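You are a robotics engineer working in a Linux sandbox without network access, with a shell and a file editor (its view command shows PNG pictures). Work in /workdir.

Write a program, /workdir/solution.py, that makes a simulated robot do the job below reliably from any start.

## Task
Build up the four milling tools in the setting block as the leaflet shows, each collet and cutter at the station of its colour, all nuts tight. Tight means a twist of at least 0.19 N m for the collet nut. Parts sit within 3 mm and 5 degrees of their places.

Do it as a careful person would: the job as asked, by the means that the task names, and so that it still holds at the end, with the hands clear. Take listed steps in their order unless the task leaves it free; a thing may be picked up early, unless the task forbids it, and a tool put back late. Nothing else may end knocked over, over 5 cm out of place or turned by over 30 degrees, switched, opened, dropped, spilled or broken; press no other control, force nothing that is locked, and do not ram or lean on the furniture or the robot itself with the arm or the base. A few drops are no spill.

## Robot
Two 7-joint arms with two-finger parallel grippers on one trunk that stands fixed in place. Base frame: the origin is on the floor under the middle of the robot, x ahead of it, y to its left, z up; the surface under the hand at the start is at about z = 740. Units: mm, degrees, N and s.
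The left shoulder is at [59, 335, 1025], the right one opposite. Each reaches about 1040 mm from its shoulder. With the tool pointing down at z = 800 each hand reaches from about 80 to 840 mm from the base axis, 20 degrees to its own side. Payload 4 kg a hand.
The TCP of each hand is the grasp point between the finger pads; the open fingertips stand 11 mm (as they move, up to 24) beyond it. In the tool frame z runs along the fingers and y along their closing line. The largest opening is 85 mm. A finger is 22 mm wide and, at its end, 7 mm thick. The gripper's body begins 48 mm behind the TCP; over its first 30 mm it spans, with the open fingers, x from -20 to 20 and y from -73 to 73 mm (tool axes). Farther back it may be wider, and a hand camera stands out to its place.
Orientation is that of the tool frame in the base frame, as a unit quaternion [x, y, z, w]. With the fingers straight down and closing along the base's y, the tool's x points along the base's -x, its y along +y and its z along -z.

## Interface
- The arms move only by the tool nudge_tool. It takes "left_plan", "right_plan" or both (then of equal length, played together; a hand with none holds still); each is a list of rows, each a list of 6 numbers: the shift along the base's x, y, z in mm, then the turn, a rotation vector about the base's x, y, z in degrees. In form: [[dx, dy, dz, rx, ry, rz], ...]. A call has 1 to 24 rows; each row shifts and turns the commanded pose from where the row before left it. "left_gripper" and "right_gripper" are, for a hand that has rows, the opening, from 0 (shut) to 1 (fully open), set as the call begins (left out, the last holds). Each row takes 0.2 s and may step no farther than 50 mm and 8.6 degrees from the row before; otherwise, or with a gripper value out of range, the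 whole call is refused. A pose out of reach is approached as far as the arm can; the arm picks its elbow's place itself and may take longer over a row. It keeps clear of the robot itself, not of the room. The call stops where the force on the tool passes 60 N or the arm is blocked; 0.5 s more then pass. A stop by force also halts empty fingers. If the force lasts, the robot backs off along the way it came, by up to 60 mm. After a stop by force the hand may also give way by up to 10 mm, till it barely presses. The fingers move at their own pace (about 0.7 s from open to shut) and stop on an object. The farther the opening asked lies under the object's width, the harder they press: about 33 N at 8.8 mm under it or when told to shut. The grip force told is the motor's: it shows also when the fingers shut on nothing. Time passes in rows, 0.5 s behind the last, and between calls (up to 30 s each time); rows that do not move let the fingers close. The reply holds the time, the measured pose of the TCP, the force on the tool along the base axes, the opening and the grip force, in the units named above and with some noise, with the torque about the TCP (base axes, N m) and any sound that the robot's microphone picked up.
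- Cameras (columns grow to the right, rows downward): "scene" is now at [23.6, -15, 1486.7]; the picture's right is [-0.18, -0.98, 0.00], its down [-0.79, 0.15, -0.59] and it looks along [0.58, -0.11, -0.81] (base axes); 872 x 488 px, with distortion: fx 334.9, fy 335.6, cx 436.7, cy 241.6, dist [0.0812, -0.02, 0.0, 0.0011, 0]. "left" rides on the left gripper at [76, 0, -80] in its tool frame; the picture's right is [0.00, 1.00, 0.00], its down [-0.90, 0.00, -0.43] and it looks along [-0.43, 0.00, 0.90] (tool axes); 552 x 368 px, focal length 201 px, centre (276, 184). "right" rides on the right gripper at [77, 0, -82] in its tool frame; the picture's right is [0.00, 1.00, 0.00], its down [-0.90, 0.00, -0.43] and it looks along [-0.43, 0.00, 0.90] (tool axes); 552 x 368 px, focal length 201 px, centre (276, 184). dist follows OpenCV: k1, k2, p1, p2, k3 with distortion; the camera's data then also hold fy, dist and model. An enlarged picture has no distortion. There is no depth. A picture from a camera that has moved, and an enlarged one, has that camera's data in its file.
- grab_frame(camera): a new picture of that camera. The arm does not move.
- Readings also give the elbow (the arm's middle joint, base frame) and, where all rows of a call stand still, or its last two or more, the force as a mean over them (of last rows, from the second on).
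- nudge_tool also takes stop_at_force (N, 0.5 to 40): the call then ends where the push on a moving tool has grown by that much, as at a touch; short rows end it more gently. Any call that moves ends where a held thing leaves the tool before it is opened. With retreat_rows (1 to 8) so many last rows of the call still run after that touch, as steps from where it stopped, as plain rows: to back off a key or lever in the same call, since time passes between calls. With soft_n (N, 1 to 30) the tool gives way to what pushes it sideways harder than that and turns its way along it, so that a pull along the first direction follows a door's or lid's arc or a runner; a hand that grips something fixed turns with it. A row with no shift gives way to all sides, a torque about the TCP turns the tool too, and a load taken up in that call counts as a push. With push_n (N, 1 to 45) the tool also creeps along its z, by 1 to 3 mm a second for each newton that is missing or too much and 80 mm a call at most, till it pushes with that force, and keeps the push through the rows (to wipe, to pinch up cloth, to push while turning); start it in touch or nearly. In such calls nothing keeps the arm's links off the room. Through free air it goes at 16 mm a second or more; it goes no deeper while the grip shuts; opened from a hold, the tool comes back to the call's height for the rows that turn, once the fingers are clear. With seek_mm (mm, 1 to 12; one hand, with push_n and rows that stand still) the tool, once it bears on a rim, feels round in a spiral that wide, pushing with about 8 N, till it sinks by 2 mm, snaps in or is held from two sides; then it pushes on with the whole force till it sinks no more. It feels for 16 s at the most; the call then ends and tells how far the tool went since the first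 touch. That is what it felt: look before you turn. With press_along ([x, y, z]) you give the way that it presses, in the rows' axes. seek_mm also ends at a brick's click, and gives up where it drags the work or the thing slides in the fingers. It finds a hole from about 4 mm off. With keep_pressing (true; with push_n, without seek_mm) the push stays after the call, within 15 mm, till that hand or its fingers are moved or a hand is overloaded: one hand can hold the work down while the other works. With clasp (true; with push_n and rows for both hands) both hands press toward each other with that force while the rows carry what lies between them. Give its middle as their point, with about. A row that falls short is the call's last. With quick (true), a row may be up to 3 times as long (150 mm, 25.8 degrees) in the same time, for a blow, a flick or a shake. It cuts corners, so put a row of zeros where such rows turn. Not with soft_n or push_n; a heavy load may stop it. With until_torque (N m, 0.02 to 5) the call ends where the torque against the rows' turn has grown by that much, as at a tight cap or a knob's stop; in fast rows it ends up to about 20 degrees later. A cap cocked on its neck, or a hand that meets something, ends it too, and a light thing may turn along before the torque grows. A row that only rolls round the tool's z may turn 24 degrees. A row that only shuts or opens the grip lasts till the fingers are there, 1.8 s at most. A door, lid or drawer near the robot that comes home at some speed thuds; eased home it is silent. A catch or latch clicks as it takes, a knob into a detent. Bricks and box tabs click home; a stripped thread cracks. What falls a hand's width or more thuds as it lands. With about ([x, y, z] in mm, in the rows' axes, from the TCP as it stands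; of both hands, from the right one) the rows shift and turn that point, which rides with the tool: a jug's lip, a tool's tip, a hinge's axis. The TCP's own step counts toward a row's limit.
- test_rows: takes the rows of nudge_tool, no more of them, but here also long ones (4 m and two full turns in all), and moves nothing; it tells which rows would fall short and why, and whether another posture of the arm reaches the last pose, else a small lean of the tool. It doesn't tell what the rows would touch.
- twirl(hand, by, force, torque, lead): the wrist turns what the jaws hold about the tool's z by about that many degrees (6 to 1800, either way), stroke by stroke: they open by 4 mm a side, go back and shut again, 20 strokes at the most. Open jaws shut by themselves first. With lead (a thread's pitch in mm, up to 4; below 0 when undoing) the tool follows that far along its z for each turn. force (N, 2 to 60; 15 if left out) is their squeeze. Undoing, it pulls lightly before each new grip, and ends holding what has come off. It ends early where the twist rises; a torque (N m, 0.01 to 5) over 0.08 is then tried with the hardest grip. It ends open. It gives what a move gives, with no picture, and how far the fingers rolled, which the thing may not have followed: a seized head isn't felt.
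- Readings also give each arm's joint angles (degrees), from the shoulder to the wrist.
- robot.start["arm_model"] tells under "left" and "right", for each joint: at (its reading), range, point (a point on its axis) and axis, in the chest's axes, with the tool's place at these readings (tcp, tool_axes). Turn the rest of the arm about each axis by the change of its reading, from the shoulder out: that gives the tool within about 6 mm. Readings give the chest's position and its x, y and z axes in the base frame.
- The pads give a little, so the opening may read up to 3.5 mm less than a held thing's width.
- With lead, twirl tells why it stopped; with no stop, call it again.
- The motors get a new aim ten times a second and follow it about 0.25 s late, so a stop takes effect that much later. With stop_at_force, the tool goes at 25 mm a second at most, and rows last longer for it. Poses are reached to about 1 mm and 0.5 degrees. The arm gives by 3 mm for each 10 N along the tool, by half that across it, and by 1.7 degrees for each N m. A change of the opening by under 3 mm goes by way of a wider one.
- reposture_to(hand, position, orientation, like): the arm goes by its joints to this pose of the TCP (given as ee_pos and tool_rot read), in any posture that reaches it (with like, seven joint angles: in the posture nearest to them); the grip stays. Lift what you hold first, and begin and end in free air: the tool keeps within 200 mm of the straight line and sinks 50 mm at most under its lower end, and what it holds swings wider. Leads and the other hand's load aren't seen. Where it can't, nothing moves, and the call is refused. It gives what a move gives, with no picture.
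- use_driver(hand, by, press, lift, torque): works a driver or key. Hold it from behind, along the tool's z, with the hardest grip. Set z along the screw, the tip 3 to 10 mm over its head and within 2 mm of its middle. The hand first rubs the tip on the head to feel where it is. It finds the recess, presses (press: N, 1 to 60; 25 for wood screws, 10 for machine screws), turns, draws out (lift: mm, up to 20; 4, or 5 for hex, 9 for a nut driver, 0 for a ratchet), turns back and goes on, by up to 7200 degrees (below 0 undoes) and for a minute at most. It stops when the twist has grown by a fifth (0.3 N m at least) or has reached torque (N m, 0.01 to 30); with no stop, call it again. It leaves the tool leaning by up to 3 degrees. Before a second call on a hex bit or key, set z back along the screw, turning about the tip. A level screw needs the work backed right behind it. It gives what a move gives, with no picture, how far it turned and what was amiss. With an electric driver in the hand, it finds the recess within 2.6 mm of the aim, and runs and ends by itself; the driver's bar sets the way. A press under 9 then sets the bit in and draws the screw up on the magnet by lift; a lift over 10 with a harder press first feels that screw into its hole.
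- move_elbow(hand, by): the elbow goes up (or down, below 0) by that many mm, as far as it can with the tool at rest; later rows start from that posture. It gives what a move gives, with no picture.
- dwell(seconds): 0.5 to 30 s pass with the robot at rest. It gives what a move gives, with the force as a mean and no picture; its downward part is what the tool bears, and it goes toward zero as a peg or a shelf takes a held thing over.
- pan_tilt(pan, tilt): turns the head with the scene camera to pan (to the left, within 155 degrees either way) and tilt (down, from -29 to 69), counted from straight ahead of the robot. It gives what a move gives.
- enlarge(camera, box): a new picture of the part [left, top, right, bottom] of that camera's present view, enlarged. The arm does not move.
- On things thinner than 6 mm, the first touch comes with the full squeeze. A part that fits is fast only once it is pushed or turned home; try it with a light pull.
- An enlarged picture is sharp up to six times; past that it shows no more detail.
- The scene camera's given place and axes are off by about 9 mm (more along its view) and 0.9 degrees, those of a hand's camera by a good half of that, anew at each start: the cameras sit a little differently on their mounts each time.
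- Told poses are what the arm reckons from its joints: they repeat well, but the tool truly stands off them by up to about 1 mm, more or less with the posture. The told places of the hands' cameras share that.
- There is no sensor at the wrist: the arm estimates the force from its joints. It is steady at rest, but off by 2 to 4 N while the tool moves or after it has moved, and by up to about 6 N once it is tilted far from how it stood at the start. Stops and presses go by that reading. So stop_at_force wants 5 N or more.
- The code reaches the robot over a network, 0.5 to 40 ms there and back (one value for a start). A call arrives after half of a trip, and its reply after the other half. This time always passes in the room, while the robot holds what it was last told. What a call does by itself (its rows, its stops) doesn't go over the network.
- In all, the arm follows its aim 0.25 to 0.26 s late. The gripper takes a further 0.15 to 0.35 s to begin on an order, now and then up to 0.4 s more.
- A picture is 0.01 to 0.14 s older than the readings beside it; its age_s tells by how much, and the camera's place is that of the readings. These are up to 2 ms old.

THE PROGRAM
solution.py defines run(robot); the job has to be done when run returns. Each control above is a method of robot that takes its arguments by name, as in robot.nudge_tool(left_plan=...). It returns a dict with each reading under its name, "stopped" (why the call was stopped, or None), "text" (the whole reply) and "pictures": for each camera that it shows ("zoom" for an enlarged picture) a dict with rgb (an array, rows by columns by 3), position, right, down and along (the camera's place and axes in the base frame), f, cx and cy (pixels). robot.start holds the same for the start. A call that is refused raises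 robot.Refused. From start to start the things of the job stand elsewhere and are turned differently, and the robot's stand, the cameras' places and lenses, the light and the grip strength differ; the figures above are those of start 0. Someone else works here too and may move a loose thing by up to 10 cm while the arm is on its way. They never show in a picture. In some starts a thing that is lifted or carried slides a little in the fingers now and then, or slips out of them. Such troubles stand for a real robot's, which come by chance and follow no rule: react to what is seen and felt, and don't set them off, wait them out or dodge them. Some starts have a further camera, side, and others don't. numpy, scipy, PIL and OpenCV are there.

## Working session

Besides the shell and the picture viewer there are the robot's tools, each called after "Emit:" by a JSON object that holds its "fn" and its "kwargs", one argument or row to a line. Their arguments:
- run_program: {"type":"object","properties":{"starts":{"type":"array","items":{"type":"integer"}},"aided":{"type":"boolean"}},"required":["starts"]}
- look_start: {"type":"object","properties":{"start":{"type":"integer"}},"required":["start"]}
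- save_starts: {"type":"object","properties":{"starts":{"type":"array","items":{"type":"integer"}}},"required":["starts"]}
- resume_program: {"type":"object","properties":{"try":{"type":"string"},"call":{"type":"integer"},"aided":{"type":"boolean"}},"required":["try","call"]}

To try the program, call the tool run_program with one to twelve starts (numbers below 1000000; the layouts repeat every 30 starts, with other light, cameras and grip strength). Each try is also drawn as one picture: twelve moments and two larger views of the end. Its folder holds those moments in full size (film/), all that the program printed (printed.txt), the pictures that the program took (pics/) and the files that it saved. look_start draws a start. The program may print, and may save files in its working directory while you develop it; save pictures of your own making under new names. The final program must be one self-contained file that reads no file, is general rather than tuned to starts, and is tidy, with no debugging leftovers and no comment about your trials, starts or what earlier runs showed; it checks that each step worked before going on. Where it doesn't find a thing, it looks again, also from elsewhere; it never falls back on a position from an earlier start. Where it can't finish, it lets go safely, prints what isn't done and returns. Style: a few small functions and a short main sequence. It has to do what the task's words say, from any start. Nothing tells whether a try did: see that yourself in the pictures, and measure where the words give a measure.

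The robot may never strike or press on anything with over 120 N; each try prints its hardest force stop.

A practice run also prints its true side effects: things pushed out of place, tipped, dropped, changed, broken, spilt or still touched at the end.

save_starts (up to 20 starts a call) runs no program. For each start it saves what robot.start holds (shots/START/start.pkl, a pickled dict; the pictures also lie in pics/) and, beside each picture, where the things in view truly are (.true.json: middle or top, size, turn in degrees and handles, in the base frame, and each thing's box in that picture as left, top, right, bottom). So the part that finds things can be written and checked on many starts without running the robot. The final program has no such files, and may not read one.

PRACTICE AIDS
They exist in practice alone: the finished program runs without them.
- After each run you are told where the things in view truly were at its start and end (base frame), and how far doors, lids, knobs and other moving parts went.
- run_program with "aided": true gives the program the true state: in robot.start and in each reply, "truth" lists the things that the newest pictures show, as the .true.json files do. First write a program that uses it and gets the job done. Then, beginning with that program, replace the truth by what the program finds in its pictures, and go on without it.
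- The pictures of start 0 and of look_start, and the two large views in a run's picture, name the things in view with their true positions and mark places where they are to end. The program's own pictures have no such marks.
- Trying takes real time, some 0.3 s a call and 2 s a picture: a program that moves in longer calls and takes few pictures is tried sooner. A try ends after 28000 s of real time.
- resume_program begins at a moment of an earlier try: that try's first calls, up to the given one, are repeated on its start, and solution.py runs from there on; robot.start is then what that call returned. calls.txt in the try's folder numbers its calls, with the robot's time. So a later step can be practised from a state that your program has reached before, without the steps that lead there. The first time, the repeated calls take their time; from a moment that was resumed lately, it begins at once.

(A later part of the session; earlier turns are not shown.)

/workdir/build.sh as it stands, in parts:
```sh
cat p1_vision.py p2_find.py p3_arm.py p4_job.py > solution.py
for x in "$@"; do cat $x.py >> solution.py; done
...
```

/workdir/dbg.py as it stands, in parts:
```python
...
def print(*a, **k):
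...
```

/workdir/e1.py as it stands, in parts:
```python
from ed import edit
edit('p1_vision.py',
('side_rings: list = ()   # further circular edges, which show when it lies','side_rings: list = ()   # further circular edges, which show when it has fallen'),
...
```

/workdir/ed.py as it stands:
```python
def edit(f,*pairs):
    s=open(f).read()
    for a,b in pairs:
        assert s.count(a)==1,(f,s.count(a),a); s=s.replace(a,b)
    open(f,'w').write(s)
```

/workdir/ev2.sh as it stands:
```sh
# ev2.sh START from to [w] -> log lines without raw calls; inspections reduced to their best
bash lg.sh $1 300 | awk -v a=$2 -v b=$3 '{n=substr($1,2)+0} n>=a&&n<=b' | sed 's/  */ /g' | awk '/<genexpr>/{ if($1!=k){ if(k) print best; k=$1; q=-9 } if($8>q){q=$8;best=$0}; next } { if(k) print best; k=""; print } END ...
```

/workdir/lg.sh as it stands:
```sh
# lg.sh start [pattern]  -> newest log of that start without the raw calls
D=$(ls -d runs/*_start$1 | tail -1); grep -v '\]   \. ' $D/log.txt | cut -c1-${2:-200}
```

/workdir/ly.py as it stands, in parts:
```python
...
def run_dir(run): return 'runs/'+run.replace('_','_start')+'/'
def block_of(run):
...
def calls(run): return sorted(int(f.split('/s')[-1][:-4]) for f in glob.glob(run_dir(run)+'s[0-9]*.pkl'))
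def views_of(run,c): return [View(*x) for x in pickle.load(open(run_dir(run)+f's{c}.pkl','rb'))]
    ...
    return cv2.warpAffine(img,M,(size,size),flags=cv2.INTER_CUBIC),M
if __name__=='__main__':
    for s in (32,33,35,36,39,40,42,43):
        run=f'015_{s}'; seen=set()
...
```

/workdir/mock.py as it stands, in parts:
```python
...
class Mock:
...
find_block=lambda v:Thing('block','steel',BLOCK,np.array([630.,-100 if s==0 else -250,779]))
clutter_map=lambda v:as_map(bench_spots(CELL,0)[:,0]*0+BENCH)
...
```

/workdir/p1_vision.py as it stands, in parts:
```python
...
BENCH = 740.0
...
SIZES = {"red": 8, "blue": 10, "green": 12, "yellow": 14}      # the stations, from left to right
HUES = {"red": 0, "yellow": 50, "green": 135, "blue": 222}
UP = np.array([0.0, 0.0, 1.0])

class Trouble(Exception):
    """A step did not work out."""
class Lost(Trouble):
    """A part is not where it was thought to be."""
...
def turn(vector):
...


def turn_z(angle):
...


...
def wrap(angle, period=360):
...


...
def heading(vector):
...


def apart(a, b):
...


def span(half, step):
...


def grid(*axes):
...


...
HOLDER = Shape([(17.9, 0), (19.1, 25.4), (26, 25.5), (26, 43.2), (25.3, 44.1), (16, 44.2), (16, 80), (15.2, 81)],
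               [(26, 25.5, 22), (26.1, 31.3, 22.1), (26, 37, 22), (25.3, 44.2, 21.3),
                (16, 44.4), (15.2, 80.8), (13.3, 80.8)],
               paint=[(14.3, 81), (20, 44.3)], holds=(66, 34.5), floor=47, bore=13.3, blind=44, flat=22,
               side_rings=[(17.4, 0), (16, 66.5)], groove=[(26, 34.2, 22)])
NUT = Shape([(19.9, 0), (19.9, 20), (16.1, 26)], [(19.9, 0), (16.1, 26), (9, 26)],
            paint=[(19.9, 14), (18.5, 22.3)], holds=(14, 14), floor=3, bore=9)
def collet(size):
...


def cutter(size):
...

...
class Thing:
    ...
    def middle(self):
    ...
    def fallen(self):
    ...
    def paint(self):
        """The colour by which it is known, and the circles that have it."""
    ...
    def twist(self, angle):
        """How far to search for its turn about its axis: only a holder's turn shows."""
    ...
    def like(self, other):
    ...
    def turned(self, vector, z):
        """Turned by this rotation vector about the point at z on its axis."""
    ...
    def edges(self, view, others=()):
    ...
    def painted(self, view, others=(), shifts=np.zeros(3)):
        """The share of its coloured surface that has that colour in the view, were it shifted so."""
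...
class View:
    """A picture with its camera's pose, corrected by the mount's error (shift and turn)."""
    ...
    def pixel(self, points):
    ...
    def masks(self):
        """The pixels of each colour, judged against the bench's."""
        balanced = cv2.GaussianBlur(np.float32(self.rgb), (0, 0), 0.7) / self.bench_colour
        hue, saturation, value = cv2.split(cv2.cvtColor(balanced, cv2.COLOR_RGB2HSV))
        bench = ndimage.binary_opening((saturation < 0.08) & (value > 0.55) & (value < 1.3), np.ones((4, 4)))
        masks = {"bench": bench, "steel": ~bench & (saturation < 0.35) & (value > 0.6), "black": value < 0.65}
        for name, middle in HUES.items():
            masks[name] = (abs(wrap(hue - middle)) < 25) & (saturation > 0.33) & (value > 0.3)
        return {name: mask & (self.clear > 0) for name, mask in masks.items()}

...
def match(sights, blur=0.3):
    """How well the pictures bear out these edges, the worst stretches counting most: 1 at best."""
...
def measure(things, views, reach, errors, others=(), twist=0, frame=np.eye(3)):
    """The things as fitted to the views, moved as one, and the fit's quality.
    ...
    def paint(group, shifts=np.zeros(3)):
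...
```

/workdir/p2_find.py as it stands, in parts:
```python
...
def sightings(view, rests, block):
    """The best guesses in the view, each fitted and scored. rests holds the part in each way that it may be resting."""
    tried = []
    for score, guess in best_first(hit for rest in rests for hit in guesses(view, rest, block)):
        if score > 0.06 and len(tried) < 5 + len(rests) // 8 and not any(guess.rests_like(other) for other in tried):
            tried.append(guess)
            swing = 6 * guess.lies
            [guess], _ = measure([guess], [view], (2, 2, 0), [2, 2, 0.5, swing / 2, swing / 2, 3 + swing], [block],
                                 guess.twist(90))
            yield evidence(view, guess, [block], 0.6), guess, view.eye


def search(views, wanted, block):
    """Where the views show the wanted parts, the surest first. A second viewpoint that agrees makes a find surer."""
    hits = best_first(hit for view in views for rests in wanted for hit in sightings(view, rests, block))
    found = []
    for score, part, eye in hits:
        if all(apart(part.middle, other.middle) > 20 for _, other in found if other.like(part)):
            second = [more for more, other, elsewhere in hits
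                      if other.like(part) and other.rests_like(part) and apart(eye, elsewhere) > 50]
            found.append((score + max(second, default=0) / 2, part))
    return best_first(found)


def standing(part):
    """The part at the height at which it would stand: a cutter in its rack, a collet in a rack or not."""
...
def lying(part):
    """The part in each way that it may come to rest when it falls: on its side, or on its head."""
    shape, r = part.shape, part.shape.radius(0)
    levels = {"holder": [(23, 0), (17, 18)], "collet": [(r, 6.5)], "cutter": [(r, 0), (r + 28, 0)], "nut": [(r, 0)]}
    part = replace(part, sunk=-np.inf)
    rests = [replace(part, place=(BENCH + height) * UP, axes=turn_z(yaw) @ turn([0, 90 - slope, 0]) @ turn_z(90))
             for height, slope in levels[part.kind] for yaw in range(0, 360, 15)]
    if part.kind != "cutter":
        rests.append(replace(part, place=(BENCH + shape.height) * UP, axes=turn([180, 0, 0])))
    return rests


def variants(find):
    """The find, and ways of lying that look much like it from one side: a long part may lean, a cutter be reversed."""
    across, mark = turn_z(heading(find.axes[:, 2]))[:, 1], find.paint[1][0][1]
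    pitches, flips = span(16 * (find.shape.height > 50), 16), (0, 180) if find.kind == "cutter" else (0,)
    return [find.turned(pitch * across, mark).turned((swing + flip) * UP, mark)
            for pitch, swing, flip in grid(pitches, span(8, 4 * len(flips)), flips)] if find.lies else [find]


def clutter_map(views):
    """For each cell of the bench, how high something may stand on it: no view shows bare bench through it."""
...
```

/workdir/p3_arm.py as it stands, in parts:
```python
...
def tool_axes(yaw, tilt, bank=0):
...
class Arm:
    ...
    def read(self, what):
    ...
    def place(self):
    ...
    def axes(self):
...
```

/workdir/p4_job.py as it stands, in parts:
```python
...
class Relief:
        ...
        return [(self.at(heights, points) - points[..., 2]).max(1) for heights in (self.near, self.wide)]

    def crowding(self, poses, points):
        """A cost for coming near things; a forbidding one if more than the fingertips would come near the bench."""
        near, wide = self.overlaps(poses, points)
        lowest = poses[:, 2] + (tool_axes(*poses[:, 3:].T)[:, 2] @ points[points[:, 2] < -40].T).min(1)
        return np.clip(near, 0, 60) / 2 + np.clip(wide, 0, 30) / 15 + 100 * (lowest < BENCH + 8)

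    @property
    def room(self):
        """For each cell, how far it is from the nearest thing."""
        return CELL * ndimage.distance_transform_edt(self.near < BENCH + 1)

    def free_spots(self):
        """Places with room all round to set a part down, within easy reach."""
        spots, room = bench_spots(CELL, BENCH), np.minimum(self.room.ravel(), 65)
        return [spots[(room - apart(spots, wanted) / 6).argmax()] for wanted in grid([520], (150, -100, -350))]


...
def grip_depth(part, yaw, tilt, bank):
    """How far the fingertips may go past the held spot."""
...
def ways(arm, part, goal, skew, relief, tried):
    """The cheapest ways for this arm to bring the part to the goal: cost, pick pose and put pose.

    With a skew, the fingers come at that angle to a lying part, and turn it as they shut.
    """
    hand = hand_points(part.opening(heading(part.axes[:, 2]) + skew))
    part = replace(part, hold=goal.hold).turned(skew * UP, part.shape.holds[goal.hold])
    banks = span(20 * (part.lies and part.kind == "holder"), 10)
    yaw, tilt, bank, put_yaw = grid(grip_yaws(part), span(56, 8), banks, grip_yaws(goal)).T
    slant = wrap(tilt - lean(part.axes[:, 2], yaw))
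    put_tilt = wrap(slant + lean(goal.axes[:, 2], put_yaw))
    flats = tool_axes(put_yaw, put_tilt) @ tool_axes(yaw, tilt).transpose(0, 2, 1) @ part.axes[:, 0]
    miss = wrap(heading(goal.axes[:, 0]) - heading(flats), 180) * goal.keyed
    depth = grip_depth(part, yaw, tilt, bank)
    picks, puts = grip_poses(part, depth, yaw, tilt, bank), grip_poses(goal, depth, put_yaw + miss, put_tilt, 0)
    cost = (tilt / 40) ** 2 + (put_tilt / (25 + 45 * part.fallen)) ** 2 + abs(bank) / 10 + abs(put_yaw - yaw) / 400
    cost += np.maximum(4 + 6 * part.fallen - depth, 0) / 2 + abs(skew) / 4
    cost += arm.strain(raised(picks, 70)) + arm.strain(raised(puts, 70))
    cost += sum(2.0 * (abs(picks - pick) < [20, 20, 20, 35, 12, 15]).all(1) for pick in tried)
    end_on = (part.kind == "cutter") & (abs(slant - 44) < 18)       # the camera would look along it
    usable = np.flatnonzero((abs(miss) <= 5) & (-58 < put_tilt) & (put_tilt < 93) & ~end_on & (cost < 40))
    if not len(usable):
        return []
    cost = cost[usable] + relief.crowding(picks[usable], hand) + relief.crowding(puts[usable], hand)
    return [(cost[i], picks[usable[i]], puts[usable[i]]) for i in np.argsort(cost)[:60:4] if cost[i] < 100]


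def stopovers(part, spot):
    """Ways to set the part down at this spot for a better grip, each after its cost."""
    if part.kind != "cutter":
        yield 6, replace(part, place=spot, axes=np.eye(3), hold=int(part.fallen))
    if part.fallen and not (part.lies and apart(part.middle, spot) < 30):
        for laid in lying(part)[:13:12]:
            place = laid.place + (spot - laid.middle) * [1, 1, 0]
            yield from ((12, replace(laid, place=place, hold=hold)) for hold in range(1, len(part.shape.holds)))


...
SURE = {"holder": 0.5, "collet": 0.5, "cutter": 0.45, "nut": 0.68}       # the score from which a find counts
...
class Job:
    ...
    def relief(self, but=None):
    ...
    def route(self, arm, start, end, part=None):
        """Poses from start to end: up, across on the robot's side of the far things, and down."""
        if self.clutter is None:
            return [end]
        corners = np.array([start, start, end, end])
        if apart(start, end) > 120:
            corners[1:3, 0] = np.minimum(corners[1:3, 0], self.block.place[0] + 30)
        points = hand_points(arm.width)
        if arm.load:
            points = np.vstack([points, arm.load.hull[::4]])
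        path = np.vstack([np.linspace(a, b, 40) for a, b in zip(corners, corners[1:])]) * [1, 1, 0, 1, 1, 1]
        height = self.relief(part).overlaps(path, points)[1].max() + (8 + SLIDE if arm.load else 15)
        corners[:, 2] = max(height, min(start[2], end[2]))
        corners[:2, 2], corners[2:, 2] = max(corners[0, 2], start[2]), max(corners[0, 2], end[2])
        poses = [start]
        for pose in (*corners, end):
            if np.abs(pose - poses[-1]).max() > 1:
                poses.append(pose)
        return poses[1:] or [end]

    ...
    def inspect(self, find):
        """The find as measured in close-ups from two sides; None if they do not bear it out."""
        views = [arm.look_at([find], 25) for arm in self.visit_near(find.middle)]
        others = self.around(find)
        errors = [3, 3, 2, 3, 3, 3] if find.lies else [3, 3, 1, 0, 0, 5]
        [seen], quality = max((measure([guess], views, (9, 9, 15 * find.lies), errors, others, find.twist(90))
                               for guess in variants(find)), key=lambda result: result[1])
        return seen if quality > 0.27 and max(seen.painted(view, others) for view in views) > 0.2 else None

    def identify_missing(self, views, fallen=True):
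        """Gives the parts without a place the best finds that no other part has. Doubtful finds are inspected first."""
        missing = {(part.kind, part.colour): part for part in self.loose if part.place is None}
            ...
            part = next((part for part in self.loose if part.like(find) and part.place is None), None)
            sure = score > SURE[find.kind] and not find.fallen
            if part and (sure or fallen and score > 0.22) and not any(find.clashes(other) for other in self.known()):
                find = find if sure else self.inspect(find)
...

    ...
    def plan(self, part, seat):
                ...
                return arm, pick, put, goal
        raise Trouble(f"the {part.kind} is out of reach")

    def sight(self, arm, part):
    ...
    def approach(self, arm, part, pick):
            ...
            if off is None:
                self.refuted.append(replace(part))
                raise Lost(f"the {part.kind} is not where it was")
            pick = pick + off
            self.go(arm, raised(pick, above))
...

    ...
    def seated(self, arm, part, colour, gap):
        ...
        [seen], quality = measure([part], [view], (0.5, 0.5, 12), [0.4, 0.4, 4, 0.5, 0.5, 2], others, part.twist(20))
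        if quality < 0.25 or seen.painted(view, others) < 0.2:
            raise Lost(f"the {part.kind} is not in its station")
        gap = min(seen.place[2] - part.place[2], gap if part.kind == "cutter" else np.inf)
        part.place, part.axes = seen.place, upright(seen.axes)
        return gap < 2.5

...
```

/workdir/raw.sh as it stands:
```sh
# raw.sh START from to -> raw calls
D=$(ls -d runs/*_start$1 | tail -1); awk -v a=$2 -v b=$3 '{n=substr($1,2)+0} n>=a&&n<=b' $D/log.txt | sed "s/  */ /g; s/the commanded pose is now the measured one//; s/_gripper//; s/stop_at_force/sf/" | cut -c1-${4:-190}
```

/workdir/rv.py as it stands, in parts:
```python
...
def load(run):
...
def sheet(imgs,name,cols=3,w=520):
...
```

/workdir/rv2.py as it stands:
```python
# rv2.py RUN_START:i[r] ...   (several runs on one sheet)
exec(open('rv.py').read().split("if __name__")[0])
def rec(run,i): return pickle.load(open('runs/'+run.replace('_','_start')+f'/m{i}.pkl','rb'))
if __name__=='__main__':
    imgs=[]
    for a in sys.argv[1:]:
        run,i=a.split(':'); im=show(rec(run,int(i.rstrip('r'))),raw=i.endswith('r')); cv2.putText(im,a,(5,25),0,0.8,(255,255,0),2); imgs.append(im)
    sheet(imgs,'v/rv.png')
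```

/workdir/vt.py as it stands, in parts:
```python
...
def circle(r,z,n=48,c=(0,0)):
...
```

```bash
cd /workdir && bash ev2.sh 135 220 345 165; python3 - <<'E'
import re,glob,numpy as np,collections
D=collections.defaultdict(list)
for f in sorted(glob.glob('/workdir/runs/01[6-9]_start*/log.txt')+glob.glob('/workdir/runs/02*_start*/log.txt')):
    best={}
    for l in open(f):
        m=re.match(r'\[(\d+) \d+\]\s+M (\d+) <genexpr> (\w+) q (\S+) p (\S+) .*? at \[(.*?)\] ?(?:err \[(.*?)\] tilt (\S+)/(\S+))?',l)
        if m:
            e=np.linalg.norm(np.array(m[7].split(),float)) if m[7] else 99
            r=(float(m[4]),float(m[5]),round(float(e)),m[3],f.split('/')[3].replace('_start','_')+':'+m[2])
            if m[1] not in best or r>best[m[1]]: best[m[1]]=r
    for r in best.values(): D[r[3],r[2]<8].append(r[:3]+r[4:])
for k in sorted(D): print(k,len(D[k]),sorted(D[k],reverse=not k[1])[:6])
E
```

```text
[220 311] X transfer the collet slipped out of the fingers
[232 315] S collet green 26 0.60@344,-457U 0.04@565,-194L-29
[236 320] M 26 <genexpr> collet q 0.64 p 0.43 moved [ 1.4 -0.3 1.6] at [ 345. -457.3 778.1] err [-0. -1.3 1.6] tilt 180.0/180
[238 326] PLAN collet green left [ 340.2 -430. 765.8 -80. 56. 0. ] [ 486.7 -148. 778.5 -180. -40.5 0. ] STAGE hold 1 lies True
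[241 333] M 27 sight collet q 0.66 p 0.37 moved [-1.7 0.5 -1. ] at [ 343.3 -456.8 777.1] err [-1.7 -0.8 0.6] tilt 180.0/180
[246 342] X transfer the fingers missed the collet
[260 354] S collet green 26 0.59@344,-458U 0.03@566,-198L-30
[264 359] M 28 <genexpr> collet q 0.67 p 0.43 moved [ 0.9 -0.1 1.3] at [ 344.5 -458.5 777.9] err [-0.5 -0.5 0.4] tilt 180.0/179
[266 364] PLAN collet green left [ 339.7 -431.2 765.6 -80. 56. 0. ] [ 486.7 -148. 778.5 -180. -40.5 0. ] STAGE hold 1 lies True
[269 373] M 29 sight collet q 0.63 p 0.32 moved [-1.6 -0.3 -1.3] at [ 342.9 -458.8 776.6] err [-2.1 -0.8 -0.9] tilt 180.0/179
[274 382] X transfer the fingers missed the collet
[288 394] S collet green 26 0.63@342,-460U 0.04@565,-194L-28
[292 398] M 30 <genexpr> collet q 0.69 p 0.43 moved [0.6 0.1 0.4] at [ 342.9 -459.5 777.1] err [-0.1 -0.5 0.6] tilt 180.0/180
[294 404] PLAN collet green left [ 347.7 -432.2 764.8 -100. 56. 0. ] [ 486.7 -148. 778.5 -180. -40.5 0. ] STAGE hold 1 lies True
[297 412] M 31 sight collet q 0.65 p 0.37 moved [-0.9 -0.2 -0.8] at [ 342. -459.7 776.2] err [-1. -0.7 -0.3] tilt 180.0/180
[300 418] X transfer the fingers met something beside the collet
[301 418] PLAN collet green left [ 337. -431.3 764.7 -80. 56. 0. ] [ 485.8 -148. 779.6 -180. -40.5 0. ] STAGE hold 1 lies True
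[303 423] M 32 sight collet q 0.70 p 0.30 moved [ 0.5 -0.1 -0.2] at [ 342.5 -459.8 776. ] err [-0.5 -0.8 -0.5] tilt 180.0/180
[309 433] X transfer the fingers missed the collet
[324 454] S collet green 26 0.63@342,-460U 0.09@568,-199L-47
[328 459] M 33 <genexpr> collet q 0.68 p 0.45 moved [0.9 0.3 0.4] at [ 342.9 -459.5 777.1] err [-0.1 -0.5 -0.4] tilt 180.0/180
[330 464] PLAN collet green left [ 338. -432.2 764.8 -80. 56. 0. ] [ 486.7 -148. 778.5 -180. -40.5 0. ] STAGE hold 1 lies True
[333 473] M 34 sight collet q 0.66 p 0.30 moved [-1.1 -0.3 -0.9] at [ 341.7 -459.8 776.2] err [-1.3 -0.8 -1.3] tilt 180.0/180
[340 483] X transfer the collet slipped out of the fingers
('collet', False) 2 [(0.14, 0.16, 16, '020_135:47'), (0.09, 0.0, 462, '017_67:85')]
('collet', True) 27 [(0.42, 0.61, 1, '017_62:2'), (0.45, 0.5, 1, '020_121:48'), (0.46, 0.64, 2, '020_122:3'), (0.46, 0.88, 0, '016_46:14'), (0.47, 0.47, 1, '017_70:96'), (0.47, 0.86, 1, '017_62:76')]
('cutter', False) 19 [(0.21, 0.0, 270, '020_137:63'), (0.2, 0.0, 264, '020_137:106'), (0.17, 0.0, 294, '020_137:121'), (0.16, 0.0, 35, '017_65:119'), (0.16, 0.0, 23, '020_131:47'), (0.14, 0.56, 259, '020_134:84')]
('cutter', True) 5 [(0.35, 0.94, 1, '017_62:103'), (0.43, 1.0, 2, '017_70:109'), (0.44, 0.89, 1, '020_135:81'), (0.51, 0.81, 2, '017_76:94'), (0.67, 0.83, 2, '017_63:130')]
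('holder', False) 61 [(0.19, 1.0, 9, '017_63:72'), (0.17, 1.0, 161, '019_13:211'), (0.16, 0.8, 209, '017_63:84'), (0.16, 0.7, 203, '016_33:51'), (0.16, 0.0, 291, '016_35:15'), (0.16, 0.0, 173, '019_13:262')]
('holder', True) 44 [(0.16, 0.87, 6, '016_35:31'), (0.19, 0.48, 6, '016_33:37'), (0.2, 0.91, 5, '016_35:5'), (0.23, 0.74, 2, '016_33:5'), (0.24, 0.94, 5, '016_33:32'), (0.26, 0.9, 6, '016_35:8')]
('nut', False) 43 [(0.35, 0.0, 301, '019_3:118'), (0.33, 1.0, 861, '020_135:208'), (0.29, 0.4, 347, '019_3:151'), (0.28, 0.54, 240, '020_135:164'), (0.25, 1.0, 216, '019_3:145'), (0.24, 0.47, 343, '019_3:129')]
('nut', True) 3 [(0.67, 0.89, 1, '017_63:155'), (0.7, 1.0, 1, '017_70:140'), (0.86, 1.0, 1, '017_70:133')]
```

```bash
cd /workdir && bash raw.sh 135 242 246 150; bash raw.sh 135 270 273 150; bash raw.sh 135 298 299 150; bash raw.sh 135 304 308 150; bash raw.sh 135 334 341 200;  bash ev2.sh 135 341 380 150; grep -h "tilt 1[78][0-9.]*/1[78]" runs/01[5-9]*/log.txt | grep -c sight; grep -l "sight.*tilt 1[78][0-9.]*/1[78]" runs/01[5-9]*/log.txt
```

```text
[242 334] . nudge l 2 [-2.7 0. -0.8] -> [ 338.5 -429.8 830.6] F [-0.6 -2.8 0.9] w 38.7 J [ 55 60 -18 81 13 -14 8] 
[243 338] . nudge l 17 [ 0. 0. -65.8] {'sf': 9} -> [ 338.9 -429.5 764.1] F [ 0.6 -1.6 1.8] w 38.7 J [ 55 67 -17 80 14 -19 9] 
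[244 340] . nudge l 1 [0. 0. 0.] {'left': 0.0} -> [ 338.4 -429.5 764.3] F [-0.4 -1.9 2.1] w 20.5 J [ 55 67 -17 79 14 -19 9] 
[245 341] . nudge l 1 [0. 0. 0.] {'left': 0.46} -> [ 338.4 -429.4 764.3] F [ 0.3 -1.4 1. ] w 39.2 J [ 55 67 -17 79 14 -19 9] 
[246 342] . nudge l 3 [ 0.1 -0.1 66.5] -> [ 338.3 -429.2 831. ] F [-1.1 -1.1 0.7] w 39.2 J [ 55 60 -18 82 13 -14 8] 
[246 342] X transfer the fingers missed the collet
[270 375] . nudge l 2 [-1.3 0.6 -1.5] -> [ 337.1 -431.3 829.9] F [ 0. -1.9 1.5] w 39.2 J [ 54 60 -19 81 12 -13 10] 
[271 379] . nudge l 17 [ 0. 0. -65.6] {'sf': 9} -> [ 337.7 -431.7 763.6] F [ 0.8 -1.4 -0.1] w 39.2 J [ 55 67 -18 79 13 -19 11] 
[272 380] . nudge l 1 [0. 0. 0.] {'left': 0.0} -> [ 337.1 -431.4 763.5] F [ 0.1 -3.2 2.1] w 20.9 J [ 55 67 -18 80 13 -20 11] 
[273 381] . nudge l 1 [0. 0. 0.] {'left': 0.46} -> [ 337.2 -431.3 763.4] F [ 0.2 -2.5 1.2] w 38.7 J [ 55 68 -18 79 13 -19 10] 
[298 413] . nudge l 2 [-1.3 -0.9 -0.4] -> [ 347.3 -432.1 831.2] F [ 1.2 -0.9 1. ] w 38.7 J [ 39 70 -39 68 -34 13 89] 
[299 417] . nudge l 17 [ 0. 0. -67.3] {'sf': 9} -> [ 347.9 -433.2 774.5] F [-0.8 -3.8 1.2] w 38.7 J [ 37 77 -44 67 -31 8 93] STOP 
[304 424] . nudge l 2 [ 1.1 -0. 0.2] -> [ 338.7 -431.2 831.6] F [-0.5 -1.4 0.4] w 38.7 J [ 41 69 -47 80 -39 -18 82] 
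[305 428] . nudge l 17 [ 0. 0. -67.1] {'sf': 9} -> [ 338.5 -431.7 764.4] F [ 0.6 -0.8 0.1] w 38.7 J [ 40 78 -51 78 -29 -23 81] 
[306 429] . nudge l 1 [-0.7 0.2 0.1] -> [ 337.7 -431.4 765.4] F [-1.6 -1.2 0.8] w 38.7 J [ 40 78 -51 78 -29 -23 81] 
[307 430] . nudge l 1 [0. 0. 0.] {'left': 0.0} -> [ 337.7 -431.3 764.4] F [ 0.4 -1.4 0.5] w 20.9 J [ 40 78 -51 78 -29 -23 81] 
[308 432] . nudge l 1 [0. 0. 0.] {'left': 0.46} -> [ 337.7 -431.3 764.4] F [-0.1 -1.6 0.1] w 38.7 J [ 40 78 -51 78 -29 -23 81] 
[334 474] . nudge l 2 [ 0.1 -0.3 -0.8] -> [ 337.7 -432.7 829.6] F [-0.9 -2. 0.6] w 38.7 J [ 55 60 -18 81 15 -14 6] 
[335 478] . nudge l 17 [ 0. 0. -65.7] {'sf': 9} -> [ 337.6 -433.3 763.1] F [ 0.3 -2.3 1.1] w 38.7 J [ 55 67 -17 79 16 -19 7] 
[336 479] . nudge l 1 [-0.5 0.6 0.6] -> [ 338. -432.3 764.6] F [ 0.1 -1.8 0.6] w 38.7 J [ 55 67 -17 79 16 -19 7] 
[337 480] . nudge l 1 [-0.8 -0.1 -0.5] -> [ 336.9 -432. 763.5] F [-0.1 -1.8 -0.6] w 38.7 J [ 55 67 -17 79 16 -19 7] 
[338 481] . nudge l 1 [0. 0. 0.] {'left': 0.0} -> [ 336.9 -432. 763.5] F [-0.1 -2.5 -0.4] w 21.1 J [ 55 67 -17 79 16 -19 7] 
[340 483] . nudge l 24 [150.1 284. 75.3] -> [ 351.9 -402.7 838.8] F [ 1.8 -0.5 1.3] w 0.0 J [ 42 62 -37 74 28 10 14] STOP ['stopped in row 7 (left hand): the held thing left the tool; ']
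[340 483] X transfer the collet slipped out of the fingers
[341 489] . nudge l 24 [ 82.4 842.3 146.8] -> [433. 439.6 984.7] F [-0.1 -1. 0.5] w 0.0 J [-69 9 -47 115 -7 42 42] 
[354 494] S collet green 26 0.43@383,-478L131 0.06@370,-450L-47 0.03@390,-455L-104
[358 500] M 36 <genexpr> collet q 0.53 p 0.76 moved [ 0.9 0.6 -0.1] at [ 394.2 -492.4 749.9] err [-0.2 -1. -0.2] tilt 84.2/84
[359 500] PLAN collet green right [ 373.8 -466.7 767.3 128.5 -8. 0. ] [ 619.8 -198.6 844.4 40. 76.2 0. ] seat
[362 508] M 40 sight collet q 0.70 p 0.91 moved [-0.1 0.5 -2.1] at [ 394.1 -492. 747.8] err [-0.3 -0.6 -1.9] tilt 83.0/84
[368 519] M 41 check_load collet q 0.75 p 0.85 moved [-0.5 -0.4 0.3] at [ 630. -189.9 867.5] err [-0.9 -0. -1. ] tilt 0.5/0
[368 519] LOAD 1.68 1.68 slid [-0.6 0.4 0.3] swung 0
[372 525] gap 5.5
[375 528] DONE collet green
[376 528] PLAN collet yellow right [ 402.3 -413.6 785.4 20. 0. 0. ] [ 629.9 -265.4 854.4 20. 0. 0. ] seat
[378 536] M 44 sight collet q 0.75 p 0.96 moved [-0.3 1.3 -1.7] at [ 402. -412.3 739.3] err [-1. -0.3 -0.2] tilt 0.0/0
1
runs/017_start70/log.txt
```

```bash
cd /workdir && python3 rv2.py 020_135:27 020_135:31r 020_135:34 020_135:33r
```

```text
(no output)
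```

View /workdir/v/rv.png

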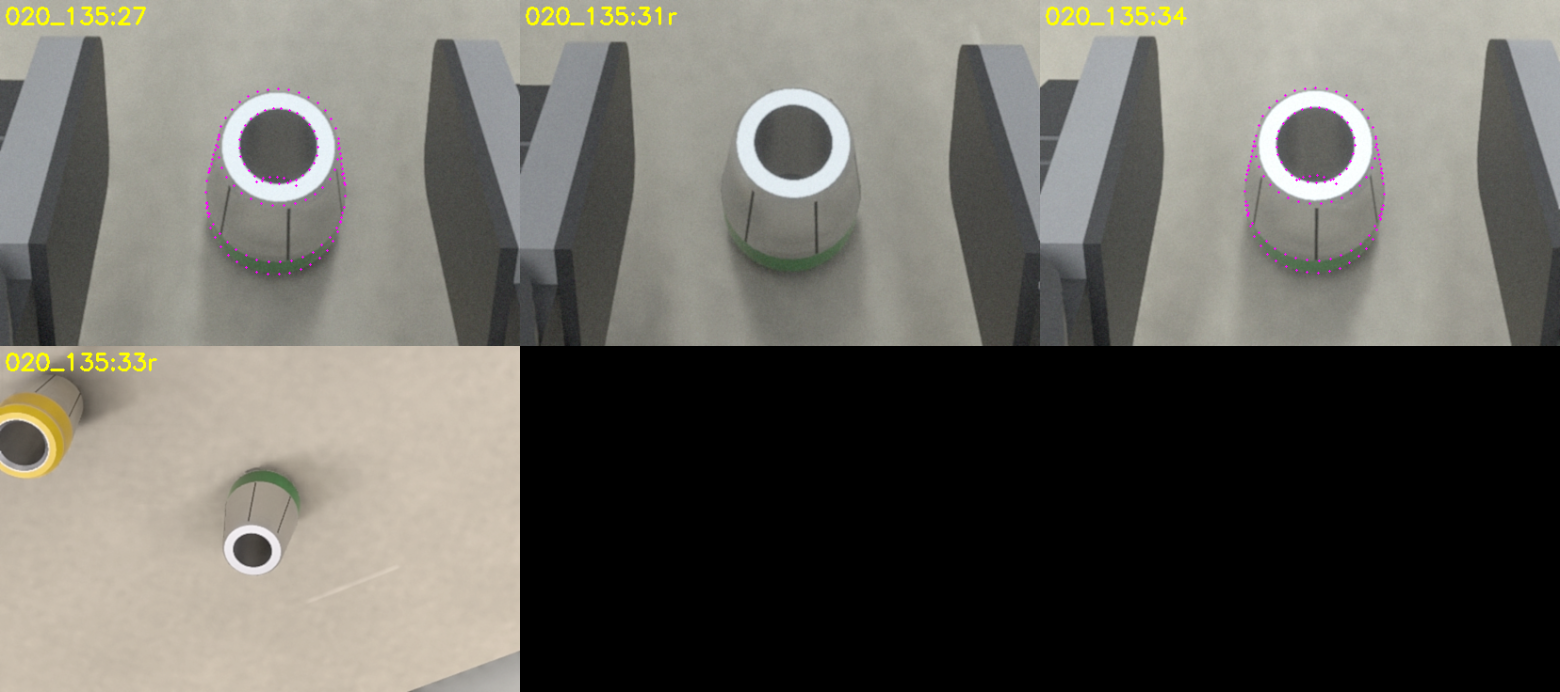

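```bash
cd /workdir && cat t21.py | head -60
```

```text
src=open('mock.py').read(); import sys; sys.argv=['x','2']; exec(src[:src.index('_p=Job.plan')])
m=Mock(); job=Job(m); job.block=find_block(0); job.clutter=clutter_map(0); job.loose=[]; job.make_room=lambda a:0
Arm.reaches=lambda *a:True
for kind,pos,hs in (('holder',(820,145),(0,60,75,105,180,255)),('holder',(800,-100),(30,90,110,270)),('holder',(400,0),(0,90,180)),('collet',(420,-500),(0,90,180,None)),("cutter",(780,-500),(0,90,180)),("cutter",(825,-294),(90,270,60)),("cutter",(880,-400),(90,270,0)),("collet",(830,-400),(90,270,0)),('nut',(450,250),(0,180,None))):
    for h in hs:
        p=Thing(kind,'red',{'holder':HOLDER,'nut':NUT,'collet':collet(8),'cutter':cutter(8)}[kind]); p=lying(p)[-1 if h is None else h//15]; p.place[:2]+=pos-p.middle[:2]
        seat=job.seat(p,'green'); t0=time.time()
        try: a,pick,put,g=job.plan(p,seat); print(kind,pos,h,a.name,np.int32(pick.round()),np.int32(put.round()),'seat' if g is seat else 'lay' if g.lies else 'stand',g.hold,'strain',a.strain(raised(np.array([pick,put]),70)).round(1),f'd {grip_depth(replace(p,hold=g.hold),pick[3],pick[4],pick[5]):.0f} {time.time()-t0:.1f}s')
        except Trouble as e: print(kind,pos,h,e)
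```

```bash
cd /workdir && cat > t28.py <<'E'
src=open('mock.py').read(); import sys; sys.argv=['x','2']; exec(src[:src.index('_p=Job.plan')])
m=Mock(); job=Job(m); job.block=find_block(0); job.clutter=clutter_map(0); job.loose=[]; job.make_room=lambda a:0
Arm.reaches=lambda *a:True
for kind,pos in (('collet',(344,-457)),('collet',(500,-500)),('collet',(700,100)),('nut',(344,57)),('nut',(500,200)),('nut',(750,100)),('holder',(500,200)),('holder',(800,100))):
    p=Thing(kind,'red',{'holder':HOLDER,'nut':NUT,'collet':collet(8),'cutter':cutter(8)}[kind]); p=lying(p)[-1]; p.place[:2]+=pos-p.middle[:2]
    seat=job.seat(p,'green'); relief=job.relief(p)
    goals=[(0,seat)]+[stop for spot in relief.free_spots() for stop in stopovers(p,spot)]
    O=sorted([(e+c,a.name,pick,put,g) for e,g in goals for a in job.arms for c,pick,put in ways(a,p,g,0,relief,[])],key=itemgetter(0))
    seen=set()
    for c,a,pick,put,g in O:
        k=(g.hold,g.lies)
        if k in seen: continue
        seen.add(k); print(kind,pos,round(c,1),a,np.int32(pick.round()),np.int32(put.round()),k,f'd {grip_depth(replace(p,hold=g.hold),pick[3],pick[4],pick[5]):.0f}')
E
python3 t28.py
```

```text
collet (344, -457) 17.6 right [ 345 -452  773   80  -32    0] [505 148 755   0  64   0] (2, True) d 14
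collet (344, -457) 21.4 right [ 346 -443  768   80  -32    0] [509 148 764   0  64   0] (1, True) d -3
collet (500, -500) 17.1 right [ 500 -495  773   90  -32    0] [505 148 755   0  64   0] (2, True) d 14
collet (500, -500) 20.7 right [ 500 -486  768   90  -32    0] [509 148 764   0  64   0] (1, True) d -3
collet (700, 100) 17.7 right [695 101 773 170 -32   0] [505 148 755   0  64   0] (2, True) d 14
collet (700, 100) 21.3 right [686 102 768 170 -32   0] [509 148 764   0  64   0] (1, True) d -3
nut (344, 57) 16.7 right [349  53 768 -40 -24   0] [505 148 767   0  66   0] (1, True) d 6
nut (500, 200) 16.8 right [493 202 768 160 -24   0] [505 148 767   0  66   0] (1, True) d 6
nut (750, 100) 17.5 left [ 743   94  767 -140  -32    0] [ 482 -100  770    0   58    0] (1, True) d 4
holder (500, 200) 14.2 right [497 201 792 160 -32   0] [508 148 767   0  58   0] (1, True) d 14
holder (800, 100) 14.5 right [797  96 791  60  48   0] [509 148 768 180 -42   0] (1, True) d 14
```

```bash
cd /workdir && for f in p1_vision p2_find p3_arm p4_job; do cp $f.py $f.bak; done && python3 - <<'E'
from ed import edit
edit('p1_vision.py',
('''HUES = {"red": 0, "yellow": 50, "green": 135, "blue": 222}
''','''HUES = {"red": (0, 0.3), "yellow": (50, 0.3), "green": (135, 0.12), "blue": (222, 0.3)}     # and least brightness
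'''),
('''        for name, middle in HUES.items():
            masks[name] = (abs(wrap(hue - middle)) < 25) & (saturation > 0.33) & (value > 0.3)
''','''        for name, (middle, darkest) in HUES.items():
            masks[name] = (abs(wrap(hue - middle)) < 25) & (saturation > 0.33) & (value > darkest)
'''),
('''    @property
    def lies(self):
''','''    @property
    def leans(self):
        return bool(abs(self.axes[2, 2]) < 0.99)

    @property
    def lies(self):
'''))
edit('p2_find.py',
('swing = 6 * guess.lies','swing = 6 * guess.leans'),
('''    """The part in each way that it may come to rest when it falls: on its side, or on its head."""''',
 '''    """The part in each way that it may come to rest when it falls: on its side, on its head, or askew in its rack."""'''),
('''    if part.kind != "cutter":
        rests.append(replace(part, place=(BENCH + shape.height) * UP, axes=turn([180, 0, 0])))
    return rests
''','''    if part.kind != "cutter":
        return rests + [replace(part, place=(BENCH + shape.height) * UP, axes=turn([180, 0, 0]))]
    return rests + [replace(part, place=(BENCH + 18) * UP, axes=turn_z(yaw) @ turn([0, 16, 0]), sunk=10)
                    for yaw in range(0, 360, 30)]
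'''),
('''    across, mark = turn_z(heading(find.axes[:, 2]))[:, 1], find.paint[1][0][1]
    pitches, flips = span(16 * (find.shape.height > 50), 16), (0, 180) if find.kind == "cutter" else (0,)
    return [find.turned(pitch * across, mark).turned((swing + flip) * UP, mark)
            for pitch, swing, flip in grid(pitches, span(8, 4 * len(flips)), flips)] if find.lies else [find]
''','''    across, mark = turn_z(heading(find.axes[:, 2]))[:, 1], find.paint[1][0][1]
    pitches = span(16 * (find.shape.height > 50), 16) if find.lies else span(8, 8)
    flips = (0, 180) if find.kind == "cutter" and find.lies else (0,)
    over = UP if find.lies else np.cross(across, find.axes[:, 2])
    return [find.turned(pitch * across, mark).turned((swing + flip) * over, mark)
            for pitch, swing, flip in grid(pitches, span(8, 4 * len(flips)), flips)] if find.leans else [find]
'''))
edit('p4_job.py',
('''    banks = span(20 * (part.lies and part.kind == "holder"), 10)
''','''    banks = span(20 * (part.kind == "holder" if part.lies else part.leans), 10)
'''),
('''    cost += np.maximum(4 + 6 * part.fallen - depth, 0) / 2 + abs(skew) / 4
''','''    cost += np.maximum(4 + 6 * part.fallen - depth, 0) / 2 + 15 * (depth < 0) * (not part.lies) + abs(skew) / 4
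'''),
('''    usable = np.flatnonzero((abs(miss) <= 5) & (-58 < put_tilt) & (put_tilt < 93) & ~end_on & (cost < 40))
''','''    square = abs(tool_axes(yaw, tilt, bank)[:, :, 1] @ part.axes[:, 2]) < 0.12
    usable = np.flatnonzero((abs(miss) <= 5) & (-58 < put_tilt) & (put_tilt < 93) & square & ~end_on & (cost < 40))
'''),
('''        """Poses from start to end: up, across on the robot's side of the far things, and down."""
''','''        """Poses from start to end: up, across and down. A load goes round the block's front where it can."""
'''),
('''            corners[1:3, 0] = np.minimum(corners[1:3, 0], self.block.place[0] + 30)
''','''            in_front = arm.load and start[0] < self.block.place[0] + 80 and abs(corners[:, 4]).max() < 20
            corners[1:3, 0] = np.minimum(corners[1:3, 0], self.block.place[0] + (-100 if in_front else 30))
'''),
('''        errors = [3, 3, 2, 3, 3, 3] if find.lies else [3, 3, 1, 0, 0, 5]
        [seen], quality = max((measure([guess], views, (9, 9, 15 * find.lies), errors, others, find.twist(90))
                               for guess in variants(find)), key=lambda result: result[1])
        return seen if quality > 0.27 and max(seen.painted(view, others) for view in views) > 0.2 else None
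''','''        errors = [3, 3, 2, 3, 3, 3] if find.leans else [3, 3, 1, 0, 0, 5]
        [seen], quality = max((measure([guess], views, (9, 9, 15 * find.leans), errors, others, find.twist(90))
                               for guess in variants(find)), key=itemgetter(1))
        clear = quality > (0.42 if find.kind == "nut" else 0.27)
        return seen if clear and max(seen.painted(view, others) for view in views) > 0.2 else None
'''),
('''            sure = score > SURE[find.kind] and not find.fallen
''','''            sure = score > SURE[find.kind] and not (find.fallen or find.leans)
'''),
('''        raise Trouble(f"the {part.kind} is out of reach")
''','''        self.refuted.append(replace(part))
        raise Lost(f"the {part.kind} is out of reach")
'''),
('''        if quality < 0.25 or seen.painted(view, others) < 0.2:
            raise Lost(f"the {part.kind} is not in its station")
''','''        if quality < 0.25 or seen.painted(view, others) < 0.2:
            seen = self.inspect(part)
        if not seen:
            raise Lost(f"the {part.kind} is not in its station")
'''))
E
cat > t29.py <<'E'
exec(open('ly.py').read().split("if __name__=='__main__':\n    for s")[0])
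run='020_131'; B=block_of(run); p=Thing('cutter','yellow',cutter(14)); c=np.array([669,-448,802.])
best=None
for call in (326,404,484,559,645):
    t0=time.time(); o=search(views_of(run,call),[[standing(p)]+lying(p)],B)
    print(call,[(round(s,2),f.middle.round(),round(np.degrees(np.arccos(f.axes[2,2]))),round(heading(f.axes[:,2]))) for s,f in o[:3]],round(time.time()-t0,1))
    find=o[0][1]
    for m in (46,47):
        r=pickle.load(open(run_dir(run)+f'm{m}.pkl','rb')); V=[View(*x) for x in r['views']]
        [seen],q=max((measure([g],V,(9,9,15*find.leans),[3,3,2,3,3,3],[B],0) for g in variants(find)),key=itemgetter(1))
        print('    ',m,round(q,2),(seen.middle-c).round(1),round(np.degrees(np.arccos(seen.axes[2,2])),1),round(heading(seen.axes[:,2])),[round(seen.painted(v),2) for v in V])
imgs=[]
for v in V:
    img=v.rgb.copy()
    for u in v.pixel(seen.edges(v)[:,:3]): cv2.circle(img,(int(round(u[0])),int(round(u[1]))),1,(255,0,255),-1)
    imgs.append(img)
sheet(imgs,'v/rv.png',cols=2)
E
python3 t29.py; python3 t28.py | head -4
```

```text
326 [(np.float64(0.54), array([ 671., -450.,  799.]), 19, -81), (np.float64(0.14), array([ 826., -234.,  746.]), 88, -105), (np.float64(0.12), array([ 688., -466.,  746.]), 87, 120)] 3.7
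     46 0.63 [ 0.4 -0.3  0.9] 19.3 -78 [np.float64(0.48), np.float64(0.76)]
     47 0.62 [ 0.3 -0.3  0.9] 19.2 -78 [np.float64(0.37), np.float64(0.8)]
404 [(np.float64(0.56), array([ 673., -447.,  798.]), 18, -87), (np.float64(0.21), array([ 801., -287.,  798.]), 15, -92), (np.float64(0.18), array([994., 387., 798.]), 16, 113)] 13.9
     46 0.61 [ 0.5 -0.5  0.9] 17.9 -81 [np.float64(0.42), np.float64(0.82)]
     47 0.62 [ 0.5 -0.4  0.9] 18.6 -80 [np.float64(0.47), np.float64(0.8)]
484 [(np.float64(0.67), array([ 672., -449.,  799.]), 18, -81), (np.float64(0.22), array([ 787., -434.,  799.]), 19, -103), (np.float64(0.2), array([ 803., -286.,  798.]), 17, -93)] 14.1
     46 0.61 [ 0.4 -0.4  0.9] 19.1 -77 [np.float64(0.35), np.float64(0.74)]
     47 0.61 [ 0.1 -0.1  1.7] 22.2 -75 [np.float64(0.37), np.float64(0.78)]
559 [(np.float64(0.82), array([ 671., -444.,  799.]), 18, -79), (np.float64(0.25), array([ 787., -438.,  798.]), 16, -95), (np.float64(0.14), array([ 839., -223.,  748.]), 92, -104)] 12.6
     46 0.62 [ 0.2 -0.3  1.2] 19.1 -79 [np.float64(0.33), np.float64(0.76)]
     47 0.62 [ 0.5 -0.4  0.9] 18.7 -80 [np.float64(0.45), np.float64(0.78)]
645 [(np.float64(0.8), array([ 673., -452.,  798.]), 13, -96), (np.float64(0.23), array([ 696., -463.,  747.]), 89, -48), (np.float64(0.22), array([ 683., -479.,  748.]), 92, 107)] 12.9
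     46 0.63 [ 0.3 -0.3  1.2] 19.7 -78 [np.float64(0.35), np.float64(0.76)]
     47 0.62 [ 0.3 -0.3  1. ] 19.4 -78 [np.float64(0.45), np.float64(0.81)]
collet (344, -457) 17.6 right [ 345 -452  773   80  -32    0] [505 148 755   0  64   0] (2, True) d 14
collet (344, -457) 36.4 right [ 346 -443  768   80  -32    0] [509 148 764   0  64   0] (1, True) d -3
collet (500, -500) 17.1 right [ 500 -495  773   90  -32    0] [505 148 755   0  64   0] (2, True) d 14
collet (500, -500) 35.7 right [ 500 -486  768   90  -32    0] [509 148 764   0  64   0] (1, True) d -3
```

```bash
cd /workdir && cat > t30.py <<'E'
exec(open('ly.py').read().split("if __name__=='__main__':\n    for s")[0])
def one(run,call,col,V=None):
    B=block_of(run); p=Thing('cutter',col,cutter(SIZES[col])); T=[t for t in pickle.load(open(run_dir(run)+f't{call}.pkl','rb')) if NAMES.get(t['name'])==('cutter',col)]
    o=search(V or views_of(run,call),[[standing(p)]+lying(p)],B)
    print(run,call,col,'true',[(t['centre'],t.get('tilt',0)) for t in T],[(round(float(s),2),f.middle.round().tolist(),round(np.degrees(np.arccos(f.axes[2,2])))) for s,f in o[:2]],flush=True)
for run in('020_121','020_124','020_135'):
    c=calls(run)[0]; V=views_of(run,c)
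    for col in SIZES: one(run,c,col,V)
for run,col in(('019_106','red'),('014_8','yellow')):
    L=open(run_dir(run)+'log.txt').read()
    for m in re.finditer(r'\[(\d+) \d+\]\s+S cutter (\w+) 49',L):
        c=min(k for k in calls(run) if k>=int(m[1])); one(run,c,m[2])
for run in('020_135','017_62','017_63','017_70','017_76','017_65'):
    L=open(run_dir(run)+'log.txt').read()
    for m in list(re.finditer(r'\[(\d+) \d+\]\s+S cutter (\w+) \d\d',L))[:1]:
        c=min(k for k in calls(run) if k>=int(m[1])); one(run,c,m[2])
E
timeout 570 python3 t30.py 2>&1 | sed 's/\.0,/,/g; s/\.0\]/]/g'
```

```text
020_121 82 red true [([681, -411, 786], 0)] [(0.89, [683, -413, 786], 0), (0.46, [708, -384, 743], 89)]
020_121 82 blue true [([673, -511, 786], 0)] [(0.87, [675, -512, 786], 0), (0.5, [598, -497, 786], 0)]
020_121 82 green true [([685, -361, 786], 0)] [(0.82, [687, -363, 786], 0), (0.68, [587, -550, 798], 16)]
020_121 82 yellow true [([677, -461, 786], 0)] [(0.54, [678, -461, 786], 0), (0.4, [390, -488, 786], 0)]
020_124 82 red true [([723, -385, 786], 0)] [(0.9, [724, -386, 786], 0), (0.33, [917, -357, 741], 84)]
020_124 82 blue true [([768, -474, 786], 0)] [(1.01, [768, -476, 786], 0), (0.34, [878, -364, 774], 92)]
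020_124 82 green true [([700, -341, 786], 0)] [(0.88, [701, -340, 786], 0), (0.64, [505, -490, 786], 0)]
020_124 82 yellow true [([745, -430, 786], 0)] [(0.79, [745, -431, 786], 0), (0.66, [585, -451, 798], 14)]
020_135 82 red true [([758, -403, 786], 0)] [(0.94, [759, -407, 786], 0), (0.31, [795, -378, 745], 91)]
020_135 82 blue true [([730, -499, 786], 0)] [(0.91, [731, -502, 786], 0), (0.36, [865, -152, 775], 94)]
020_135 82 green true [([772, -355, 786], 0)] [(0.92, [773, -359, 786], 0), (0.27, [407, -513, 799], 17)]
020_135 82 yellow true [([744, -451, 786], 0)] [(0.71, [744, -453, 786], 0), (0.35, [413, -423, 799], 19)]
019_106 338 red true [([755, -330, 786], 0)] [(0.79, [756, -329, 786], 0), (0.23, [788, -338, 744], 90)]
020_135 587 yellow true [([549, -390, 747], 90)] [(0.43, [548, -388, 748], 92)]
017_62 398 red true [([728, -509, 786], 0)] [(0.74, [728, -509, 786], 0), (0.28, [908, -322, 742], 88)]
017_63 632 red true [([793, -563, 786], 0)] [(0.82, [795, -563, 786], 0), (0.23, [921, -283, 743], 87)]
017_70 483 red true [([639, -410, 744], 90)] [(0.33, [620, -409, 798], 16), (0.18, [643, -422, 770], 87)]
017_76 449 blue true [([734, -428, 786], 0)] [(0.67, [736, -426, 786], 0), (0.29, [565, -199, 798], 15)]
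017_65 465 blue true [([757, -523, 786], 0)] [(0.78, [761, -526, 786], 0), (0.31, [696, -395, 799], 16)]
```

```bash
cd /workdir && python3 - <<'E'
from ed import edit
edit('p2_find.py',
('''        if all(apart(part.middle, other.middle) > 20 for _, other in found if other.like(part)):
''','''        rivals = [other for _, other in found if other.like(part) and other.lies == part.lies]
        if all(apart(part.middle, other.middle) > 20 for other in rivals):
'''))
E
cat > t31.py <<'E'
exec(open('t30.py').read().split("for run in('020_121'")[0].replace('o[:2]','o[:3]'))
for d in sorted(glob.glob('runs/01[5679]_start*')):
    run=d.split('/')[1].replace('_start','_'); seen=set()
    for c in calls(run)[1:]:
        if not os.path.exists(d+f'/t{c}.pkl'): continue
        for t in fallen(run,c,'cutter'):
            k=(t['name'],tuple(t['centre'])); V=views_of(run,c)
            if k not in seen and len(V)<=8: seen.add(k); one(run,c,NAMES[t['name']][1],V)
E
timeout 570 python3 t31.py 2>&1 | sed 's/\.0,/,/g; s/\.0\]/]/g'
```

```text
015_32 338 red true [([746, -493, 772], 90)] [(0.5, [747, -492, 773], 93), (0.3, [914, -314, 774], 94), (0.26, [747, -495, 798], 15)]
015_33 362 red true [([538, -199, 744], 90)] [(0.38, [614, -119, 798], 14), (0.35, [614, -150, 798], 14), (0.32, [936, -335, 744], 89)]
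015_39 607 green true [([754, -377, 746], 90)] [(0.7, [756, -377, 746], 91), (0.27, [735, -369, 798], 17), (0.25, [752, -392, 798], 17)]
015_39 657 green true [([470, -52, 746], 90)] [(0.42, [469, -52, 746], 91), (0.33, [465, -43, 799], 21)]
015_40 617 blue true [([759, 14, 745], 90)] [(0.65, [759, 16, 746], 93), (0.24, [901, -480, 744], 87), (0.22, [749, -2, 771], 86)]
015_42 592 yellow true [([580, -410, 747], 90)] [(0.47, [582, -411, 748], 92), (0.16, [593, -395, 799], 18), (0.06, [696, -603, 776], 92)]
017_62 443 yellow true [([673, -561, 775], 90)] [(0.52, [672, -561, 774], 88), (0.14, [671, -586, 786], 0), (0.13, [697, -632, 747], 90)]
017_62 661 yellow true [([503, -51, 747], 90)] [(0.36, [503, -46, 749], 94)]
017_63 677 green true [([823, -416, 746], 90)] [(0.66, [825, -417, 745], 90), (0.44, [616, -324, 798], 16), (0.31, [789, -417, 799], 18)]
017_65 511 yellow true [([666, -587, 747], 90)] [(0.63, [668, -589, 747], 90), (0.28, [648, -564, 776], 91), (0.22, [672, -577, 798], 16)]
017_70 483 red true [([639, -410, 744], 90)] [(0.36, [639, -410, 743], 87), (0.33, [620, -409, 798], 16), (0.13, [923, -50, 745], 92)]
017_72 442 yellow true [([383, -839, 747], 90)] [(0.17, [817, -407, 774], 89), (0.15, [742, -655, 748], 91), (0.14, [850, -207, 748], 91)]
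017_76 496 green true [([825, -294, 746], 90)] [(0.49, [826, -292, 746], 91), (0.15, [803, -288, 773], 88), (0.14, [865, -115, 747], 92)]
```

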